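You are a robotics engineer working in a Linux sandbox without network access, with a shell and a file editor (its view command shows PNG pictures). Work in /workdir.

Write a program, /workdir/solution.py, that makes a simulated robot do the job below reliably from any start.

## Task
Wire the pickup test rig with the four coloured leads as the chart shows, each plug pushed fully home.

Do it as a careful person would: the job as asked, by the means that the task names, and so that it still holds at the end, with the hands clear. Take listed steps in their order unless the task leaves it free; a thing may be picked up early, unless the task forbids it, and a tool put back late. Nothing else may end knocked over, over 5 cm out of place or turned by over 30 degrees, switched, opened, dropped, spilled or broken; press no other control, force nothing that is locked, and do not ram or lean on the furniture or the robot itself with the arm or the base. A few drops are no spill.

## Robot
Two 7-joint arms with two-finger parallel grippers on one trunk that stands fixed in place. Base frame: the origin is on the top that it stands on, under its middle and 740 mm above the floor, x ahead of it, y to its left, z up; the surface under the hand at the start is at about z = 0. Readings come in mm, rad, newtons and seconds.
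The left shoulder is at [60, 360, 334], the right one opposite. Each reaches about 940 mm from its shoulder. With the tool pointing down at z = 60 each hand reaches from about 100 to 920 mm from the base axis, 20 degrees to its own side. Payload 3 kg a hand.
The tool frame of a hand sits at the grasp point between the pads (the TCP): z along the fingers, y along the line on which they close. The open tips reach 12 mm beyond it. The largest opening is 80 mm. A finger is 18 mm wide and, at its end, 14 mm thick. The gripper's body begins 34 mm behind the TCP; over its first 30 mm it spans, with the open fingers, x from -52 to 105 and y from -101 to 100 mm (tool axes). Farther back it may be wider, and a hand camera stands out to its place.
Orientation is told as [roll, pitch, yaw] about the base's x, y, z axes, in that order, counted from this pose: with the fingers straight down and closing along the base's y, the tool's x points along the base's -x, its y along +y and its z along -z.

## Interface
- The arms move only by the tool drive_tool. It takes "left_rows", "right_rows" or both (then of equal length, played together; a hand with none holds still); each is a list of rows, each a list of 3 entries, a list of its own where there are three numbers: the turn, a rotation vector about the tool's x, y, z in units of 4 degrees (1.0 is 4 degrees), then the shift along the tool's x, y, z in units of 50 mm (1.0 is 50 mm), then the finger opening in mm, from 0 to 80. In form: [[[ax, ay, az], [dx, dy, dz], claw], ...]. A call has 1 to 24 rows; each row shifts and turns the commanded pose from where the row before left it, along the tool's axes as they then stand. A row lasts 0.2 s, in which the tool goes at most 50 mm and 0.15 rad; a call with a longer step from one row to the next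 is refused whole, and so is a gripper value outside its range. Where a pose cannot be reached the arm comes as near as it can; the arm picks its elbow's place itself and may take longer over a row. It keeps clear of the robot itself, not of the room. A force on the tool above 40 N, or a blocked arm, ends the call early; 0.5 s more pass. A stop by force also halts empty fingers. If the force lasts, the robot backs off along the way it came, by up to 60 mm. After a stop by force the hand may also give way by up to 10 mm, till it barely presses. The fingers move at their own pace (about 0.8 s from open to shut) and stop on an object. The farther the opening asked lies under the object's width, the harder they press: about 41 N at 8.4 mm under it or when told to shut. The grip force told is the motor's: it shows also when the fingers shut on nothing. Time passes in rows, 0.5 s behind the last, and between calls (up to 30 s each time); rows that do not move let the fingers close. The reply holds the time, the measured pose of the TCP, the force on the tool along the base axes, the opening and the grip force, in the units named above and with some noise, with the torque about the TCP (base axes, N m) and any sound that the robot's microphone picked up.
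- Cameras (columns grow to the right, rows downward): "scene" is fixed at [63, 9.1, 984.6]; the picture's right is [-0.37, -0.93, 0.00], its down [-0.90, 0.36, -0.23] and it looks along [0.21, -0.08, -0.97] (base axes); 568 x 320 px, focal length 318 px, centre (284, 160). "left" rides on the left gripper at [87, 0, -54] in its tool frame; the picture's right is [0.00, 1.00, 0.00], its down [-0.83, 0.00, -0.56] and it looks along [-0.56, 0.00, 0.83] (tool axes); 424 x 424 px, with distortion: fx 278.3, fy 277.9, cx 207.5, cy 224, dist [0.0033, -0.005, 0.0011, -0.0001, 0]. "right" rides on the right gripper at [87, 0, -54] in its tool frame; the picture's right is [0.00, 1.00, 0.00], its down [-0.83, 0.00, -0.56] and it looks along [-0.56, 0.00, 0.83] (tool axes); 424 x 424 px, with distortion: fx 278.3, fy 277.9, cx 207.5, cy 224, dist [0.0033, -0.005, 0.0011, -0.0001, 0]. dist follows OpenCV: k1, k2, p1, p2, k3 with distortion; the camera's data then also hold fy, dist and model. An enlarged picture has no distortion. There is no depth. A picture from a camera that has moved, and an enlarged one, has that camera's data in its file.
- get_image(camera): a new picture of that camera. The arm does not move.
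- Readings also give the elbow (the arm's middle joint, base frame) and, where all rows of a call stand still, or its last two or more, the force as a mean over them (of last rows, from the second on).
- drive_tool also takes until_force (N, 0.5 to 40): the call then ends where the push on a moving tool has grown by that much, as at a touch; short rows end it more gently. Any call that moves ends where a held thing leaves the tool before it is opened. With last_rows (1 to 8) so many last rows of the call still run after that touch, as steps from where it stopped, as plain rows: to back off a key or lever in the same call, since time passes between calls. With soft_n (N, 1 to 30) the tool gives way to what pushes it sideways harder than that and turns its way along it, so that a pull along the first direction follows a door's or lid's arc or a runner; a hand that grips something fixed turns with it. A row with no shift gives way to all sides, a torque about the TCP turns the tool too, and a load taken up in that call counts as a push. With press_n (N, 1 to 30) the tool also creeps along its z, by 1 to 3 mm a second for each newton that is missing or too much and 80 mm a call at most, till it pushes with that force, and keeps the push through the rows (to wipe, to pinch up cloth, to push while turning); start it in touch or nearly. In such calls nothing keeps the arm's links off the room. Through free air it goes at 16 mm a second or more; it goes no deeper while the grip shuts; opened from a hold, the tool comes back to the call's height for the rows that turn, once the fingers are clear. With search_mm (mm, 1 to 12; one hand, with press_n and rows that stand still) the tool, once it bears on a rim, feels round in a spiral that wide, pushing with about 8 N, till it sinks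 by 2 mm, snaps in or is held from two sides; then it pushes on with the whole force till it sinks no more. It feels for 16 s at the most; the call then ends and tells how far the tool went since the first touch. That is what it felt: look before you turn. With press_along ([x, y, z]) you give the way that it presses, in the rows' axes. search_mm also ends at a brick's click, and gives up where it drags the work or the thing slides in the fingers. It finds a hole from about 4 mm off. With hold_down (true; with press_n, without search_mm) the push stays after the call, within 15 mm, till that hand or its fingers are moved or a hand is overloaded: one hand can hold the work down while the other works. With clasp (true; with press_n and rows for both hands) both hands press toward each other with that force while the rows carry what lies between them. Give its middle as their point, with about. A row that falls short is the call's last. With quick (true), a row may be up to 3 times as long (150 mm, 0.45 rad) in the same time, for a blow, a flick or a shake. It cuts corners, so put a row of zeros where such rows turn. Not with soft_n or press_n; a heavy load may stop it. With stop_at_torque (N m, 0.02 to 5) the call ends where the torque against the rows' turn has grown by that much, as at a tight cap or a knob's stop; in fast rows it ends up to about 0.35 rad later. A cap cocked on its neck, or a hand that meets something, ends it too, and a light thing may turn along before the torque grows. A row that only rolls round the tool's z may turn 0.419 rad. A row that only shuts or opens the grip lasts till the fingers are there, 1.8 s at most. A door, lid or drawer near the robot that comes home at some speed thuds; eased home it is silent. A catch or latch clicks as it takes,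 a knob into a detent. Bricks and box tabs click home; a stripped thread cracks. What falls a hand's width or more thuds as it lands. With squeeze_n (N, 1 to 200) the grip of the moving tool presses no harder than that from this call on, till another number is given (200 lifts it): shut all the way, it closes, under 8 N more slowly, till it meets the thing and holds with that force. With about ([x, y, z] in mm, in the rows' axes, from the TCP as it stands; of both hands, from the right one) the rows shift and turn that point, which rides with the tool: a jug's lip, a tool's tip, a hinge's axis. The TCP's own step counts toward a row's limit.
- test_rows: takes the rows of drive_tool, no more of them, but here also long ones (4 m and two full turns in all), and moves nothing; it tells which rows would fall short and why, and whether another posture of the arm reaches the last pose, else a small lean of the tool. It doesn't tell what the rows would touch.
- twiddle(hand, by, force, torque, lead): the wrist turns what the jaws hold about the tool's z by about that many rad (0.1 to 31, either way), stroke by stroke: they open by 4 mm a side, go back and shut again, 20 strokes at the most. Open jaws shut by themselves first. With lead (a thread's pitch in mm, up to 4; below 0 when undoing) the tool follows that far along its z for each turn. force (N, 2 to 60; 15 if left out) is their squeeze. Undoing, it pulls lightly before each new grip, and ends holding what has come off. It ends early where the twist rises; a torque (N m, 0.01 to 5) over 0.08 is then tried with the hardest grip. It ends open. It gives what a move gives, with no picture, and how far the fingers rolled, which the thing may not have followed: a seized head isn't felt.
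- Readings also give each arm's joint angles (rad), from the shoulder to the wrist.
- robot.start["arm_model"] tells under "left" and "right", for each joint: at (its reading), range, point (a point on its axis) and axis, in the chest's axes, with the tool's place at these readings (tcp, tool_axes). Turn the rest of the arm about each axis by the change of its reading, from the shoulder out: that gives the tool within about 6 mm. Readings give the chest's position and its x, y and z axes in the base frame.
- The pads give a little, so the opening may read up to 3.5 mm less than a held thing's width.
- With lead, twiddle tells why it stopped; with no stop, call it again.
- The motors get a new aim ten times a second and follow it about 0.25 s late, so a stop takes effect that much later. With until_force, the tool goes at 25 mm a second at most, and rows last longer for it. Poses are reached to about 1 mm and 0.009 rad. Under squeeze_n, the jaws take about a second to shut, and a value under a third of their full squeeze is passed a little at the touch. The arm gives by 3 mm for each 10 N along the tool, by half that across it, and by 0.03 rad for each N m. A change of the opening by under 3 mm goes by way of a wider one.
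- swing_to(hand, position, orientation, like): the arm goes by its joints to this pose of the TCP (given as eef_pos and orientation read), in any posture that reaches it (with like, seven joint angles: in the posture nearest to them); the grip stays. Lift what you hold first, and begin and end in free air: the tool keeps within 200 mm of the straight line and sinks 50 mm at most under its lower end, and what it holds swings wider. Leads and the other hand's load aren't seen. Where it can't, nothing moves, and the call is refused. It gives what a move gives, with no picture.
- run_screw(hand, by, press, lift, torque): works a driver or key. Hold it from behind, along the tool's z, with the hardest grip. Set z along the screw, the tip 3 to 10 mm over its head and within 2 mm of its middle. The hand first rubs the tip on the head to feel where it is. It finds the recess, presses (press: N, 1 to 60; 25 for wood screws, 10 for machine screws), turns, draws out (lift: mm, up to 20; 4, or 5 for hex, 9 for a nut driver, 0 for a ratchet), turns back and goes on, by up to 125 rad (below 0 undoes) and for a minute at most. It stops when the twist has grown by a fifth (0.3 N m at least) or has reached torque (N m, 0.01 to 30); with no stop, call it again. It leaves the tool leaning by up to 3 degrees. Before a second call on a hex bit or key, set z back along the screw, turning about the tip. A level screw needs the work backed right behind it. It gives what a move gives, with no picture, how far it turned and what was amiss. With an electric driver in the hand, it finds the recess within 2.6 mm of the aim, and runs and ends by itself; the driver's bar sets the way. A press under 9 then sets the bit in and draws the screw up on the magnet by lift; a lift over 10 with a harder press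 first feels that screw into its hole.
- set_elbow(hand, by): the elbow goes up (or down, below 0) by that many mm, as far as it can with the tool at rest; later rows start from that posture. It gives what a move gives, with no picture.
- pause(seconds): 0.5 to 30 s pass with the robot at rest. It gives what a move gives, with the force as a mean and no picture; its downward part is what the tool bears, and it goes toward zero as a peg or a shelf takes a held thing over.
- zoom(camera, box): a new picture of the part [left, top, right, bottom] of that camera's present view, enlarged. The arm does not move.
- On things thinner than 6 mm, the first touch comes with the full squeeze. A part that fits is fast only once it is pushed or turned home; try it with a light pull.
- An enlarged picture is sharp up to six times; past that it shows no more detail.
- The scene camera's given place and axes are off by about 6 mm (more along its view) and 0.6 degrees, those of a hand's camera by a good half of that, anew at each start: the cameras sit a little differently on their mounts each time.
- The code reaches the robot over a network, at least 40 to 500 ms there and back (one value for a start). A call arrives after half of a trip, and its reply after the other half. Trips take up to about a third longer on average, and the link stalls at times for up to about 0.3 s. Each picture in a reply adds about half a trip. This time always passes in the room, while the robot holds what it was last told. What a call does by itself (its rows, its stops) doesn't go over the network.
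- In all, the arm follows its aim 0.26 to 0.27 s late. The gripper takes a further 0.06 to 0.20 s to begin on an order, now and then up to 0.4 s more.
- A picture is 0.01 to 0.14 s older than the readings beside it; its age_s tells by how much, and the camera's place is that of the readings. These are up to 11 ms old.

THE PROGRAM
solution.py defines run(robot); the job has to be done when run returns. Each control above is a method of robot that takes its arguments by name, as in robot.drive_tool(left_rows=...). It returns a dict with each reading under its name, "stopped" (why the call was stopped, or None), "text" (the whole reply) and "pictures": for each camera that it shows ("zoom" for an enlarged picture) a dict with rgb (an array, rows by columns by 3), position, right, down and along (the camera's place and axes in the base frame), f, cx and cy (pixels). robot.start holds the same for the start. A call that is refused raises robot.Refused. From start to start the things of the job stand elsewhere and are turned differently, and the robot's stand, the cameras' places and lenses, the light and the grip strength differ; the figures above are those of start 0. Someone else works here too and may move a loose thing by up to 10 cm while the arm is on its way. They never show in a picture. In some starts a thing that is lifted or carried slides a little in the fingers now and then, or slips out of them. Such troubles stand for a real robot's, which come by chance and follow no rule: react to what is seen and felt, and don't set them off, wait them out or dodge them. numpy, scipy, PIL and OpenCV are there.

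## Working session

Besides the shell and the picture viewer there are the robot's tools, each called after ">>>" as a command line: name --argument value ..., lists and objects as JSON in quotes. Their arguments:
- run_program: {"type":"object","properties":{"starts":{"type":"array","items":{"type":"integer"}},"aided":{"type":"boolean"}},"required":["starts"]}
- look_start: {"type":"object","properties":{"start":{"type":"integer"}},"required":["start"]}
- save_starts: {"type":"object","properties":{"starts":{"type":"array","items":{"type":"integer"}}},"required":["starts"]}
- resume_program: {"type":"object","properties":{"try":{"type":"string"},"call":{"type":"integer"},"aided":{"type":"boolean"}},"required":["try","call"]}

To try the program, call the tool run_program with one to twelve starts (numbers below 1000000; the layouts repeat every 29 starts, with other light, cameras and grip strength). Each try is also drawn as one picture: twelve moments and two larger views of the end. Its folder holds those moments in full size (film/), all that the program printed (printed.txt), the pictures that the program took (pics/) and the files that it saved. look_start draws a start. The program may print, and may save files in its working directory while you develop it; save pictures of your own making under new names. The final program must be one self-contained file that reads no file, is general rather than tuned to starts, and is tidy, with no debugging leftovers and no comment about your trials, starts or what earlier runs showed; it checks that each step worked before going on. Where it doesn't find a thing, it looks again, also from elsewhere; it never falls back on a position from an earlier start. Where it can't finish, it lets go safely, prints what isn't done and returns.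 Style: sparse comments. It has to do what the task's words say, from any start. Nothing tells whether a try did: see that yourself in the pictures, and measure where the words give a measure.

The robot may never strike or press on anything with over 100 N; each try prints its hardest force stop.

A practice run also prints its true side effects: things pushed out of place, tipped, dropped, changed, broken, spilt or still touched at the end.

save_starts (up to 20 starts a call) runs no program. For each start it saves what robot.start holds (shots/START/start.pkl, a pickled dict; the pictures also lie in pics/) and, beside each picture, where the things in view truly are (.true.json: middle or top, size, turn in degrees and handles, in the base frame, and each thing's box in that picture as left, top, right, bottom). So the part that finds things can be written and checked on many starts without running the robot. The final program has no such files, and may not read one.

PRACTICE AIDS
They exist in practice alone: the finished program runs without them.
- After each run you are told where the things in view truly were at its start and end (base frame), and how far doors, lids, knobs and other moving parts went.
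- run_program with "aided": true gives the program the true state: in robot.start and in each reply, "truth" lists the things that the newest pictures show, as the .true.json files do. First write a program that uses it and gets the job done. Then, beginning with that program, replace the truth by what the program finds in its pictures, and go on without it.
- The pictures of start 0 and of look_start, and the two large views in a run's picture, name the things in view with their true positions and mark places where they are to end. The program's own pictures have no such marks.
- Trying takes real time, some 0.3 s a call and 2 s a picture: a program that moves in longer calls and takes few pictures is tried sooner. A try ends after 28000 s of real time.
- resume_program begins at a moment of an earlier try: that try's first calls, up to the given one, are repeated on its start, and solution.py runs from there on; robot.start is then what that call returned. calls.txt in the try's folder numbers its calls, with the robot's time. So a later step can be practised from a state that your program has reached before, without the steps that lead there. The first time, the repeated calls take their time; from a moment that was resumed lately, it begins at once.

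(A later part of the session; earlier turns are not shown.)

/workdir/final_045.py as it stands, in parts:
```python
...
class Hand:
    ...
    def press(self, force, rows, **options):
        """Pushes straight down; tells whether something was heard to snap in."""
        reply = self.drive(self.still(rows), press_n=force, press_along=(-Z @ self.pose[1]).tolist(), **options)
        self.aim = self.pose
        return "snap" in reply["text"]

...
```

```bash
cd /workdir
python3 - <<'E'
L=[l.split() for l in open('/workdir/runs/045_start1061/calls.txt')]
s=''.join({'drive_tool':'d','zoom':'z','swing_to':'S'}.get(l[3],'?') for l in L)
for i in range(200,600,100): print(i+1,L[i][1],s[i:i+100])
print([ (i+1,' '.join(l[3:])[:80]) for i,l in enumerate(L) if len(l)>4][:10])
E
ls runs/045_start1061/film
```

```text
201 334.3 SSSdSddddSdSSSdddSdSdzzzzzzzzzzzzSdSzSddddSSdSddddSdSSSdddSdSdzzzzzzzzzzSdSzSddddSSdSddddSdSSSdddSdd
301 506.9 ddddddddddddddddddddddddSdSdzzzzSzSzSzzzzzzSzzzzzzzzSzSdSSdddddddddSdzzzzSzSzSzzzzzzzzSSzzzzzzzzSSzz
401 632.9 zzzSzSzSzzzzzzzzSzzzzzzzzSzzzzzSzSzSzzzzzzSzzzzzzzzSSzzzzzSzSzSzzzzzzzzSzzzzzzzzSzzzzzSzSzSzzzzzzzzS
501 726.3 zzzzzzzzSzzzzzSzSzSzzzzzzzzzzSzzzzzzzzzzSzzzzzSzSzSzzzzzzzzSSzzzzzzzzSzzzzzSzSzSzzzzzzzzSzzzzzzzzSzz
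[]
00_0s.png
01_54s.png
02_94s.png
03_152s.png
04_246s.png
05_346s.png
06_532s.png
07_695s.png
08_857s.png
09_1056s.png
10_1240s.png
11_1461s.png
```

View /workdir/runs/045_start1061/film.png

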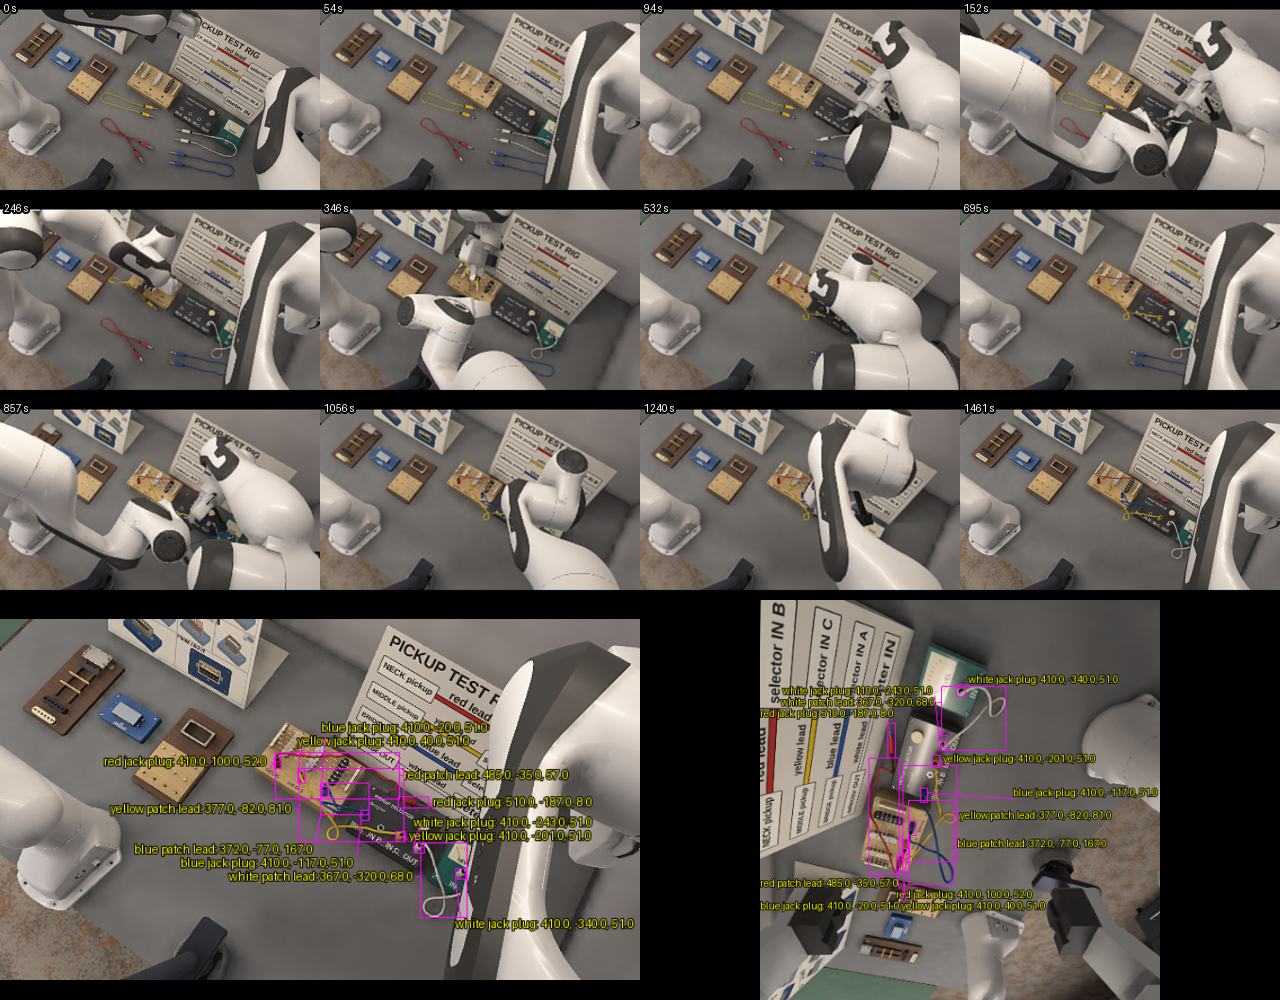

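```bash
cd /workdir; wc -l src/*.py; cmp solution.py final_045.py && echo same
```

```text
  104 src/a_geom.py
   86 src/b_view.py
   94 src/c_rig.py
   72 src/d_chart.py
  186 src/d_plug.py
   31 src/d_trace.py
  110 src/e_arm.py
  281 src/f_hand.py
  114 src/g_grasp.py
  612 src/h_job.py
 1690 total
same
```

```bash
cd /workdir; cat src/f_hand.py; cat src/h_job.py
```

```text
TRAVEL_Z = 205.0


def keeps_near_line(tcps):
    """Whether a path is one that the robot accepts for a single swing."""
    ends = tcps[0], tcps[-1] + 1e-3
    return segment_distance(tcps, *ends).max() < 165 and tcps[:, 2].min() > min(end[2] for end in ends) - 30


def shortened(way, free):
    """A way through postures without those that can be skipped."""
    if len(way) < 3:
        return way
    onward = next(k for k in range(len(way) - 1, 0, -1) if free(way[0], way[k]))
    return way[:1] + shortened(way[onward:], free)


class Hand:
    def __init__(self, bot, name, side):
        self.bot, self.name, self.side = bot, name, side
        self.claw = float(np.clip(self.gap, 0, 80))
        self.aim = self.pose
        self.arm = Arm(bot.reading, name)
        self.camera = Camera(bot.reading["pictures"][name], *self.pose)
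        self.parking = np.array([420.0, 330 * side, 500]), upright(-110 * side)

    @property
    def pose(self):
        tcp, angles = (self.bot.reading[f"{self.name}_{key}"] for key in ("eef_pos", "orientation"))
        return np.array(tcp, float), Rotation.from_euler("xyz", angles).as_matrix() @ DOWN

    @property
    def joints(self):
        return np.array(self.bot.reading[f"{self.name}_joint angles"])

    @property
    def gap(self):
        return self.bot.reading[f"{self.name}_finger_gap"]

    @property
    def force(self):
        return np.array(self.bot.reading[f"{self.name}_force"])

    @property
    def loaded(self):
        return self.gap > self.claw + 1.5

    @property
    def held_back(self):
        return np.linalg.norm(self.force) > 4

    @property
    def parked(self):
        return np.linalg.norm(self.pose[0] - self.parking[0]) < 5

    @property
    def other(self):
        return self.bot.right if self is self.bot.left else self.bot.left

    def clearance(self, q, other=None):
        balls = self.other.arm.balls((self.other.joints if other is None else other)[None])[0]
        balls[np.r_[:5, HAND_BALLS:len(balls)], 3] += 12
        return self.arm.clearance(q, np.vstack([balls, POST]), self.bot.rig)

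    def posture(self, tcp, axes, near=None, other=None):
        """The cost of the easiest free posture for a pose, and its joint angles."""
        q = self.arm.postures(tcp, axes)
        if not len(q):
            return np.inf, None
        cost = self.arm.strain(q) + (0 if near is None else 4 * ((q - near) ** 2).sum(1))
        best = np.argsort(cost)[:60:3]
        gap = self.clearance(q[best], other)
        cost = cost[best] + np.where(gap > 2, (np.maximum(18 - gap, 0) / 10) ** 2, np.inf)
        return (cost.min(), q[best][cost.argmin()]) if cost.min() < np.inf else (np.inf, None)

    def follows(self, corners, axes, joints):
        """Whether the tool can go in straight lines through these places without the arm having to twist."""
        for start, end in zip(corners, corners[1:]):
            for tcp in np.linspace(start, end, int(np.linalg.norm(end - start) / 50) + 2)[1:]:
                cost, joints = self.posture(tcp, axes, joints)
                if cost > 9:
                    return False
        return True

    def route(self, goal, tether, attempt):
        """The postures to pass on the way to another one, or None. Later attempts avoid the straight way."""
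        start, random = self.joints, np.random.default_rng(attempt)
        ends = np.array([start, goal])
        gaps, places = self.clearance(ends), self.arm.chain(ends)[2]
        floor = min(places[:, 2].min() - 12, 290)
        leash = None if tether is None else max(np.linalg.norm(places - tether, axis=1).max() + 15, 250)
        growth = max(25, 57 / (np.linalg.norm(goal - start) + 1e-3))

        def free(a, b):
            path = np.linspace(a, b, max(12, int(np.linalg.norm(b - a) / 0.13)))
            tcps = self.arm.chain(path)[2]
            margins = np.minimum(22, (gaps - 3 + growth * np.linalg.norm(path[:, None] - ends, axis=-1)).min(1))
            taut = leash and np.linalg.norm(tcps - tether, axis=1).max() > leash
            return (tcps[:, 2].min() > floor and not taut and keeps_near_line(tcps)
                    and (self.clearance(path) > margins).all())

        def around(q, spread):
            return np.clip(q + spread * random.normal(size=7), self.arm.low + 0.1, self.arm.high - 0.1)

        if not attempt and free(start, goal):
            return []
        for spread in np.r_[0.1 * max(attempt - 1, 0), np.linspace(0.1, 0.7, 200)]:
            via = around(ends.mean(0), spread)
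            if free(start, via) and free(via, goal):
                return [via]
        ways = [[start]]
        for _ in range(1000):
            target = around(goal + random.uniform() * (start - goal), 0.8)
            way = min(ways, key=lambda way: np.linalg.norm(way[-1] - target))
            via = around(way[-1] + 0.45 * unit(target - way[-1]), 0)
            if free(way[-1], via):
                ways.append(way + [via])
                if free(via, goal):
                    return shortened(ways[-1] + [goal], free)[1:-1]
        return None

    def sidestep(self):
        """A short straight move to where the arm has more room."""
        def room(way):
            q = self.posture(tcp + way, axes, self.joints)[1]
            return -np.inf if q is None else min(self.clearance(q[None])[0], 40) + way @ [0, self.side, 1] / 8

        tcp, axes = self.aim = self.pose
        ways = 40 * unit([way for way in itertools.product((-1, 0, 1), (-1, 0, 1), (0, 1)) if any(way)])
        self.shift(max(ways, key=room), 10, until_force=8)

    def swing(self, tcp, axes, like):
        angles = Rotation.from_matrix(axes @ DOWN).as_euler("xyz")
        reply = self.bot.call("swing_to", hand=self.name, position=tcp.tolist(), orientation=angles.tolist(),
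                              like=like.tolist())
        self.arrive(reply, (tcp, axes))

    def arrive(self, reply, goal):
        tcp, axes = self.aim = self.pose
        if reply["stopped"]:
            raise Trouble(f"the {self.name} hand was stopped: {reply['stopped']}")
        if np.linalg.norm(tcp - goal[0]) > 9 or angle_between(axes, goal[1]) > 3:
            raise Trouble(f"the {self.name} hand fell short")
        self.aim = goal

    def go(self, tcp, axes, near=None, tether=None):
        """A move through free air, by the joints."""
        _, goal = self.posture(tcp, axes, near)
        if goal is None:
            raise Trouble(f"the {self.name} arm cannot reach {tcp.round()}")
        for attempt in range(5):
            vias = self.route(goal, tether, attempt)
            if vias is None:
                self.sidestep()
                continue
            with contextlib.suppress(Refusal):
                for via in vias:
                    self.swing(*(v[0] for v in self.arm.chain(via[None])[2:]), via)
                return self.swing(tcp, axes, goal)
        raise Trouble(f"the {self.name} arm found no way")

    def edge(self, tcp, axes):
        """A short and exact move in the present posture."""
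        try:
            self.swing(tcp, axes, self.joints)
        except Refusal:
            self.shift(tcp - self.aim[0], 15)

    def back_off(self, distance):
        tcp, axes = self.pose
        self.edge(tcp - distance * axes[:, 2], axes)

    def sink(self, height):
        """Goes down to a height, on through cables that give way; tells whether it ended on something firm."""
        for _ in range(3):
            before = self.aim[0][2]
            if not self.shift((height - before) * Z, 4, until_force=4):
                return False
            if self.pose[0][2] > before - 2.5 or self.pose[0][2] < height + 1:
                break
        return True

    def rise(self, height=TRAVEL_Z, aside=np.zeros(3), force=5):
        """Goes up, by default till the fingers clear the seated leads; tells whether nothing held the hand back."""
        goal = self.aim[0] * [1, 1, 0] + aside + height * Z
        for _ in range(2):
            if self.aim[0][2] > height - 5 or not self.shift(goal - self.aim[0], 12, until_force=force):
                return True
            if self.force[2] < -0.6 * force:
                break
        return False

    def clear_out(self):
        """Rises with empty fingers; where a cable has caught the hand, it ducks and sidles out from under it."""
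        for way, gap in ((None, 50), (None, 50), (Y, 16), (-Y, 16), (-X, 50)):
            if self.rise():
                return
            way = self.force * [1, 1, 0] if way is None else way
            if self.aim[0][2] > 110:
                self.shift(-min(30, self.aim[0][2] - 100) * Z, 10, until_force=5)
                self.set_claw(gap)
            self.shift((70 if self.aim[0][2] > 95 else 15) * unit(way), 10, until_force=5)
        self.rise(force=25)

    def park(self):
        if not self.parked:
            self.clear_out()
            self.go(*self.parking)
        if self.claw < 80:
            self.set_claw(80)

    def still(self, count=1):
        return [[[0, 0, 0], [0, 0, 0], self.claw]] * count

    def drive(self, rows, **options):
        return self.bot.call("drive_tool", **{f"{self.name}_rows": rows}, **options)

    def shift(self, by, step=30.0, until_force=None):
        """A straight move; tells whether a touch ended it."""
        tcp, axes = self.aim
        count = int(np.clip(np.ceil(np.linalg.norm(by) / step), 1, 24))
        rows = [[[0, 0, 0], (by @ axes / 50 / count).tolist(), self.claw]] * count
        reply = self.drive(rows, **({"until_force": until_force} if until_force else {}))
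        if until_force and reply["stopped"]:
            self.aim = self.pose
            return True
        self.arrive(reply, (tcp + by, axes))
        return False

    def press(self, force, rows, **options):
        """Pushes straight down; tells whether something was heard to snap in."""
        reply = self.drive(self.still(rows), press_n=force, press_along=(-Z @ self.pose[1]).tolist(), **options)
        self.aim = self.pose
        return "snap" in reply["text"]

    def set_claw(self, gap):
        self.claw = float(gap)
        self.drive(self.still())

    def holds(self, width):
        return width - 3.4 < self.gap < width + 1

    def put_down(self):
        """Lowers the hand till it or its load touches, and lets go."""
        if self.aim[0][2] > 110:
            self.shift((100 - self.aim[0][2]) * Z, 12, until_force=8)
        self.sink(14)
        self.set_claw(self.gap + 10)

    def look(self, at=None, radius=0.0):
        """A picture from the hand at rest, enlarged around a point if one is given."""
        camera, (tcp, axes) = self.camera, self.pose
        half = camera.size.min() / 2
        middle = camera.size / 2
        if at is not None:
            d = ((at - tcp) @ axes - camera.place) @ camera.axes
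            half = np.clip(camera.f * radius * np.linalg.norm(d) / d[2] ** 2, half / 6, half)
            middle = np.clip(camera.centre + camera.f * d[:2] / d[2], half, camera.size - half)
        box = [int(round(v)) for v in (*(middle - half), *(middle + half))]
        picture = self.bot.robot.zoom(camera=self.name, box=box)["pictures"]["zoom"]
        return View(picture, camera, [(*hand.pose, hand.gap) for hand in (self, self.other)])

    def aiming(self, target, distance, axes):
        """The pose from which the camera looks straight at a point."""
        return target - axes @ (distance * self.camera.axes[:, 2] + self.camera.place), axes


class Bot:
    def __init__(self, robot):
        self.robot, self.reading, self.rig = robot, robot.start, None
        self.left, self.right = Hand(self, "left", 1), Hand(self, "right", -1)
        self.hands = [self.left, self.right]

    def call(self, tool, **arguments):
        try:
            self.reading = getattr(self.robot, tool)(**arguments)
        except self.robot.Refused as refusal:
            raise Refusal(f"{tool} was refused: {refusal}") from None
        return self.reading


BARREL_TILT, SEAT_DEPTH = 23.0, 28.0
# How high a plug may look in its socket: if no snap was heard, if the hand tugged at its cable on leaving,
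# after the snap, and when a further press moved nothing.
UNHEARD, TUGGED, SNAPPED, PRESSED_AGAIN = -np.inf, -50.0, 1.0, 6.0
# How a plug may be offered: the giver's lean, yaw and roll, and the side from which the taker comes.
OFFERS = [(15, 60, -15, -1), (15, 60, -30, -1), (15, 30, 0, -1), (15, 30, 15, -1), (60, -60, 30, 1)]


def barrel_pose(plug, holder_axes, way):
    """The tool pose that takes a barrel from behind while another hand holds the shaft."""
    return plug.at(-18), frame(turn(holder_axes[:, 2], way * BARREL_TILT) @ plug.axis, -plug.axis)


def by_barrel(colour):
    """A plug in the frame of a tool that has taken it from behind."""
    axis = turn(Y, -BARREL_TILT) @ Z
    return Plug(colour, 18 * axis, axis)


class Bench:
    """What is known of the rig and the leads, and the ways to find out more."""

    def __init__(self, robot):
        self.bot = Bot(robot)
        self.wiring, self.seated, self.serves, self.high = {}, {}, {}, {}
        self.tolerance = {}

    @property
    def rig(self):
        return self.bot.rig

    def view_rig(self, hand, attempt):
        """Finds the rig roughly and takes pictures of its sockets from several sides."""
        side = hand.side
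        for x, y in ((400, -60 + 70 * side), (400, -60), (470, -60), (330, -60), (400, -200), (400, 100)):
            hand.go(np.array([x, y, 300.0 + 40 * attempt]), upright(0, 34))
            views = [hand.look()]
            table = level_grid(np.arange(140.0, 320, 2), np.arange(y - 150.0, y + 150, 2), 0)
            hand.camera.grey = np.median(views[0].sample(views[0].rgb, table).reshape(-1, 3), 0)
            self.bot.rig = find_rig(views[0]) or self.rig
            if self.rig:
                break
        else:
            raise Trouble("the rig was not found")
        for along, yaw, pitch, distance in ((-40, 35, 25, 175), (50, -40, -5, 190), (0, -110, 15, 170)):
            target = self.rig.to_base([0, along + (30 + 50 * attempt) * side, SOCKET_Z])
            poses = [hand.aiming(target, distance + more, upright(yaw * side, pitch)) for more in (0, 25, 50)]
            with contextlib.suppress(Trouble):
                hand.go(*min(poses, key=lambda pose: hand.posture(*pose)[0] + pose[0][2] / 15))
                views.append(hand.look(target, 105))
        hand.park()
        return views + [hand.look(self.rig.to_base([0, along, SOCKET_Z]), 110) for along in (-110, 130)]

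    def locate_rig(self):
        views = []
        for attempt in range(3):
            for hand in self.bot.hands:
                with contextlib.suppress(Trouble):
                    views += self.view_rig(hand, attempt)
                hand.park()
            rig = self.rig and calibrate(views, self.rig)
            if rig:
                break
        else:
            raise Trouble("the sockets of the rig were not found")
< truncated lines 349-581 >
...g.middle)[0] < -30
        free = hand.rise(grasp.tcp[2] + 20 if low else TRAVEL_Z)
        if not hand.holds(grasp.grip.width):
            hand.set_claw(grasp.opening)
            raise Trouble("the lead slipped out")
        if free:
            hand.shift(way, 10, until_force=5)
        hand.sink(max(grasp.tcp[2] - grasp.plug.middle[2] + BARREL_R + 1, 15))
        hand.set_claw(grasp.opening)

    def relocate(self, plug, close, wide):
        """Moves a plug into the open: by its barrel, else by its cable, traced from it or from its seated mate."""
        view, seated = wide[0], plug in self.seated.values()
        others = self.neighbours(plug, view)
        missed, grips = self.missed(plug), functools.partial(barrel_grips, rig=self.rig)
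        for hands in ([hand.other for hand in missed], self.bot.hands) if close and len(missed) < 2 else ():
            grasp = plan_grasp(grips(plug), hands, others, view)
            if grasp and grasp.cost < 14:
                self.misses.append((grasp.hand, plug))
                grasp = self.look_again(grasp, close, grips)
                return self.carry(grasp, plug, self.open_spot(plug, grasp, view))
        self.misses.clear()
        path = trace_cable(plug, wide, self.rig, CABLE_LENGTH if seated else 220)
        grasp = plan_grasp(cable_grips(plug.colour, path[:10:-1] if seated else path), self.bot.hands,
                           others + [plug], view)
        if not grasp:
            raise Trouble(f"the {plug.colour} cable cannot be gripped")
        if seated:
            plug = Plug(plug.colour, path[-1], path[-1] - path[-3])
        self.carry(grasp, plug, self.open_spot(plug, grasp, view))

    def station(self, giver, held, toward):
        """Where to hand a plug over, and from which side: easy for both arms and within the cable's reach."""
        side, options, random = giver.side, [], np.random.default_rng(self.setbacks.total())
        anchor = self.anchor(held.colour)
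        for back, y, (lean, yaw, roll, way) in itertools.product((130, 170), range(-200, 101, 50), OFFERS):
            pose = (np.array([self.rig.origin[0] - back, y, 235.0]),
                    turn(Z, yaw * side) @ turn(Y, roll) @ upright(-90 * side, -lean))
            cost = abs(y - toward) / 120 + max(0, 250 - pose[0][0]) / 80
            if anchor is not None:
                span = np.linalg.norm(held.in_base(*pose).at(TAIL - 50) - anchor - 50 * Z)
                cost += (max(0, span - 200) / 35) ** 2
            options.append((cost + random.uniform(0, min(self.setbacks[held.colour], 2)), pose, way * side))
        best, bound = None, np.inf
        for cost, pose, way in sorted(options, key=lambda option: option[0]):
            if cost + 0.4 > bound:
                break
            strain, joints = giver.posture(*pose)
            if cost + strain < bound:
                goal, axes = barrel_pose(held.in_base(*pose), pose[1], way)
                cost += strain + giver.other.posture(goal - 70 * axes[:, 2], axes, other=joints)[0]
                if cost < bound:
                    best, bound = (pose, way), cost
        if best is None:
            raise Trouble("there is no place to hand the plug over")
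        return best

    def hand_over(self, giver, held, toward):
        """The two grips close at right angles, so that together they centre and align the plug."""
        taker = giver.other
        pose, way = self.station(giver, held, toward)
        giver.go(*pose, tether=self.anchor(held.colour))
        if not giver.holds(2 * SHAFT_R):
            raise Trouble("the plug slipped out")
        plug = held.in_base(*giver.pose)
        goal, axes = barrel_pose(plug, giver.pose[1], way)
        taker.go(goal - 70 * axes[:, 2], axes)
        taker.set_claw(38)
        taker.edge(goal - 40 * axes[:, 2], axes)
        taker.shift(40 * axes[:, 2], 5, until_force=8)
        if (goal - taker.pose[0]) @ axes[:, 2] < 5:
            taker.set_claw(0)
        if not taker.holds(2 * BARREL_R):
            taker.set_claw(38)
            taker.shift(-80 * axes[:, 2], 20)
            raise Trouble("the plug was not handed over")
        held = plug.in_fingers(*taker.pose)
        giver.set_claw(36)
        taker.shift(-80 * axes[:, 2], 20)
        giver.park()
        return held

    def depth(self, hand, held):
        return SOCKET_Z - held.in_base(*hand.pose).at(TIP)[2]

    def push_home(self, hand, held, k, snapped=False):
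        """Presses till the plug snaps in, with a new grip if it jams, and lets go."""
        for tries_left in (2, 1, 0):
            for _ in range(3):
                snapped |= hand.press(18, 14, soft_n=1)
                if hand.force[2] > 15:
                    break
            hand.set_claw(20)
            if snapped or not tries_left:
                break
            hand.edge(*self.over(k, held, -min(self.depth(hand, held), 18)))
            hand.set_claw(0)
        self.misses.clear()
        self.seated[k] = self.home(k)
        self.tolerance[k] = SNAPPED if snapped else PRESSED_AGAIN if self.tolerance[k] > UNHEARD else UNHEARD
        hand.back_off(35)
        if hand.force[2] < -4 or not hand.rise(aside=-25 * X):
            self.tolerance[k] = min(self.tolerance[k], TUGGED)

    def plug_in(self, hand, held, k):
        self.tolerance[k] = UNHEARD
        hand.edge(*self.over(k, held, 6))
        hand.shift(-20 * Z, 4, until_force=5)
        snapped = self.depth(hand, held) < 7 and hand.press(16, 10, search_mm=7)
        if self.depth(hand, held) < 7:
            hand.edge(*self.over(k, held, 40))
            raise Trouble("the plug did not find the socket")
        self.push_home(hand, held, k, snapped)

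    def insert(self, hand, held, k):
        hand.go(*self.over(k, held, 115), tether=self.anchor(held.colour))
        if not hand.holds(2 * BARREL_R):
            raise Trouble("the plug slipped out")
        hand.edge(*self.over(k, held, 40))
        self.plug_in(hand, held, k)

    def feel_tip(self, hand, held, k):
        """Corrects a held plug's place in the fingers by touching the socket's nut with its tip."""
        tcp, axes = self.over(k, held, 14)
        errors = []
        for aside in (-4.5, 4.5):
            hand.edge(tcp + aside * X - 3 * Z, axes)
            hand.shift(-18 * Z, 2, until_force=2)
            errors.append(self.depth(hand, held))
            hand.edge(tcp, axes)
        return Plug(held.colour, held.at(-max((error for error in errors if error < 4), default=0)), held.axis)

    def rake(self, hand, held, k, far):
        """Sweeps cables off a socket with a plug's tip: all round, or from behind to beyond the boxes' front."""
        room = min(box_distance(self.rig.to_rig(self.rig.sockets[k]), RIG_BOXES[3:]) - 5, 28)
        if not far:
            for way in (room * X, -28 * X, 15 * Y, -15 * Y):
                hand.edge(*self.over(k, held, 1.6))
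                hand.shift(self.rig.axes @ way, 6, until_force=2.5)
            return
        tcp, axes = self.over(k, held, 40)
        hand.edge(tcp, axes)
        hand.edge(tcp + room * self.rig.axes[:, 0], axes)
        hand.shift(-38 * Z, 4, until_force=2.5)
        hand.shift(self.rig.axes @ [-room - 90, np.clip(60 - SOCKET_Y[k], -30, 30), 0], 6, until_force=6)
        hand.shift(45 * Z, 10, until_force=4)
        hand.edge(tcp, axes)

    def free_socket(self, hand, held, k):
        """Draws out a plug that stands on a cable and tries anew. Against a loop of its own cable it is laid down."""
        del self.seated[k]
        hand.edge(*self.over(k, held, 14))
        remedy = self.setbacks[k] % 3
        if remedy == 2:
            return self.lay_down(hand, held.colour)
        held = self.feel_tip(hand, held, k)
        self.rake(hand, held, k, far=remedy == 0)
        self.plug_in(hand, held, k)

    def reseat(self, k):
        """Takes a plug that is not home by the barrel and pushes it in, if need be after clearing the socket."""
        held = by_barrel(self.seated[k].colour)
        tcp, axes = self.over(k, held, max(self.high[k], 5) - SEAT_DEPTH)
        hands = [hand for hand in self.bot.hands if k in self.serves[hand]]
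        hand = hands[self.setbacks[k] % len(hands)]
        hand.go(tcp - 35 * axes[:, 2] + 110 * Z, axes)
        hand.set_claw(24)
        hand.edge(tcp - 35 * axes[:, 2], axes)
        hand.shift(35 * axes[:, 2], 5, until_force=8)
        hand.set_claw(0)
        if not hand.holds(2 * BARREL_R):
            hand.set_claw(24)
            hand.back_off(35)
            raise Trouble("the seated plug could not be gripped")
        if self.tolerance[k] == UNHEARD:
            return self.free_socket(hand, held, k)
        if self.high[k] > PRESSED_AGAIN:
            self.tolerance[k] = UNHEARD
        self.push_home(hand, held, k)

    def wire(self, grasp, views):
        """Puts one plug into a free socket of its lead."""
        giver, colour = grasp.hand, grasp.plug.colour
        try:
            grasp = self.look_again(grasp, views, shaft_grips)
            self.take(grasp)
        except Trouble:
            self.misses.append((giver, grasp.plug))
            raise
        held = grasp.plug.in_fingers(*giver.pose)
        k = min(set(self.free(colour)) & set(self.serves[giver.other]),
                key=lambda k: abs(self.rig.sockets[k][1] - grasp.plug.at(TAIL - 60)[1]))
        self.lift(giver, colour)
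        held = self.hand_over(giver, held, (grasp.tcp[1] + self.rig.sockets[k][1]) / 2)
        self.insert(giver.other, held, k)

    def fetch(self, colour, found):
        """Looks for a lead from elsewhere; takes a plug if that shows a way, else moves one into the open."""
        if found:
            x, y = self.rig.origin[0] - 110, np.mean([plug.middle[1] for plug, _ in found])
        else:
            places = [(-110, self.rig.sockets[self.wiring[colour], 1].mean()), (-50, -330), (-180, -60), (-50, 150)]
            ahead, y = places[self.setbacks[colour] % len(places)]
            x = self.rig.origin[0] + ahead
        hand = self.bot.left if y > -60 else self.bot.right
        hand.go(np.array([max(x + 30, 280), np.clip(y, -260, 200), 330]), upright(0, 20))
        wide = [hand.look(np.array([x, y, 0]), 260), hand.other.look()]
        found = self.find(colour, wide) or found
        mates = [plug for plug in self.seated.values() if plug.colour == colour]
        if not found and not (mates and self.setbacks[colour] > 1):
            raise Trouble(f"no {colour} plug was found")
        plug, close = found[self.setbacks[colour] % len(found)] if found else (mates[0], None)
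        target, radius = (plug.at(TAIL - 40), 170) if found else (plug.middle - 60 * X, 230)
        views = [hand.look(target, radius), hand.other.look(target, radius)]
        hand.park()
        choice = self.choose(found, wide[:1])
        if choice:
            return self.wire(*choice)
        self.relocate(plug, close, views + [hand.look(target, radius)])
        self.setbacks[colour] += 1

    def unblock(self, found, wide, leads):
        """A grasp on a plug of another lead that lies in the way of those found, or None."""
        for colour in leads if self.choose(found, wide, alone=True) else []:
            close = [item for item in self.find(colour, wide)
                     if any(item[0].distance(plug.at(24)) < 35 for plug, _ in found)]
            choice = self.choose(close, wide)
            if choice:
                return choice
        return None

    def step(self, leads):
        """Works on the first of the leads."""
        wide = [hand.look(self.rig.to_base([-140, 40 * hand.side, 0]), 230) for hand in self.bot.hands]
        colour = leads[0]
        try:
            found = self.find(colour, wide)
            choice = self.choose(found, wide) or self.unblock(found, wide, leads[1:])
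            if choice:
                colour = choice[0].plug.colour
                self.wire(*choice)
            else:
                self.fetch(colour, found)
        except Trouble as trouble:
            print(f"The {colour} lead needs another try: {trouble}.")
            self.setbacks[colour] += 1
        self.recover(colour)

    def lay_down(self, hand, colour):
        if hand.rise() and not hand.held_back:
            tcp, anchor = hand.aim[0], self.anchor(colour)
            poses = [(np.array([self.rig.origin[0] - back, y, 60.0]), upright(yaw, -25 * hand.holds(2 * BARREL_R)))
                     for back in (130, 170) for y in (-170, -90, -10, 70) for yaw in range(-135, 181, 45)]
            near = tcp if anchor is None else anchor
            spot, axes = min(poses, key=lambda pose: hand.posture(*pose)[0] + np.linalg.norm(pose[0] - near) / 100)
            hand.go(spot * [1, 1, 0] + TRAVEL_Z * Z, axes, hand.posture(spot, axes)[1], anchor)
        hand.put_down()

    def recover(self, colour=None):
        """Lays down what the hands hold and parks them."""
        for attempt in range(5):
            with contextlib.suppress(Trouble):
                for hand in sorted(self.bot.hands, key=lambda hand: hand.loaded):
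                    if attempt and not hand.parked:
                        hand.sidestep()
                    if hand.loaded and attempt < 3:
                        self.lay_down(hand, colour)
                    elif hand.loaded:
                        hand.put_down()
                    hand.park()
                return
        raise Trouble("the arms could not get clear")

    def run(self):
        for hand in self.bot.hands:
            hand.claw = 80.0
            hand.shift(np.array([-20, 0, max(10, 380 - hand.pose[0][2])]), 45)
            hand.park()
        self.locate_rig()
        self.learn_wiring()
        for _ in range(90):
            high = [k for k in self.high if self.setbacks[k] < 8]
            leads = [colour for colour in COLOURS if self.free(colour) and self.setbacks[colour] < 27]
            if high:
                print(f"The plug in {SOCKET_NAMES[high[0]]} may not be home and is pressed again.")
                with contextlib.suppress(Trouble):
                    self.reseat(high[0])
                self.setbacks[high[0]] += 1
                self.recover(self.home(high[0]).colour)
            elif leads:
                self.step(sorted(leads, key=lambda colour: self.setbacks[colour] // 9))
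            else:
                break
            self.inspect()

    def report(self):
        missing = [f"the {colour} plug in {SOCKET_NAMES[k]}" for colour, sockets in self.wiring.items()
                   for k in sockets if k not in self.seated or k in self.high]
        if not self.wiring:
            print("Not done: no lead is wired.")
        else:
            print(f"Not done: {', '.join(missing)}." if missing else "All plugs are home.")


def run(robot):
    job = Job(robot)
    try:
        job.run()
    except Exception as trouble:
        print(f"Stopped: {trouble}.")
        with contextlib.suppress(Trouble):
            job.recover()
    job.report()
```

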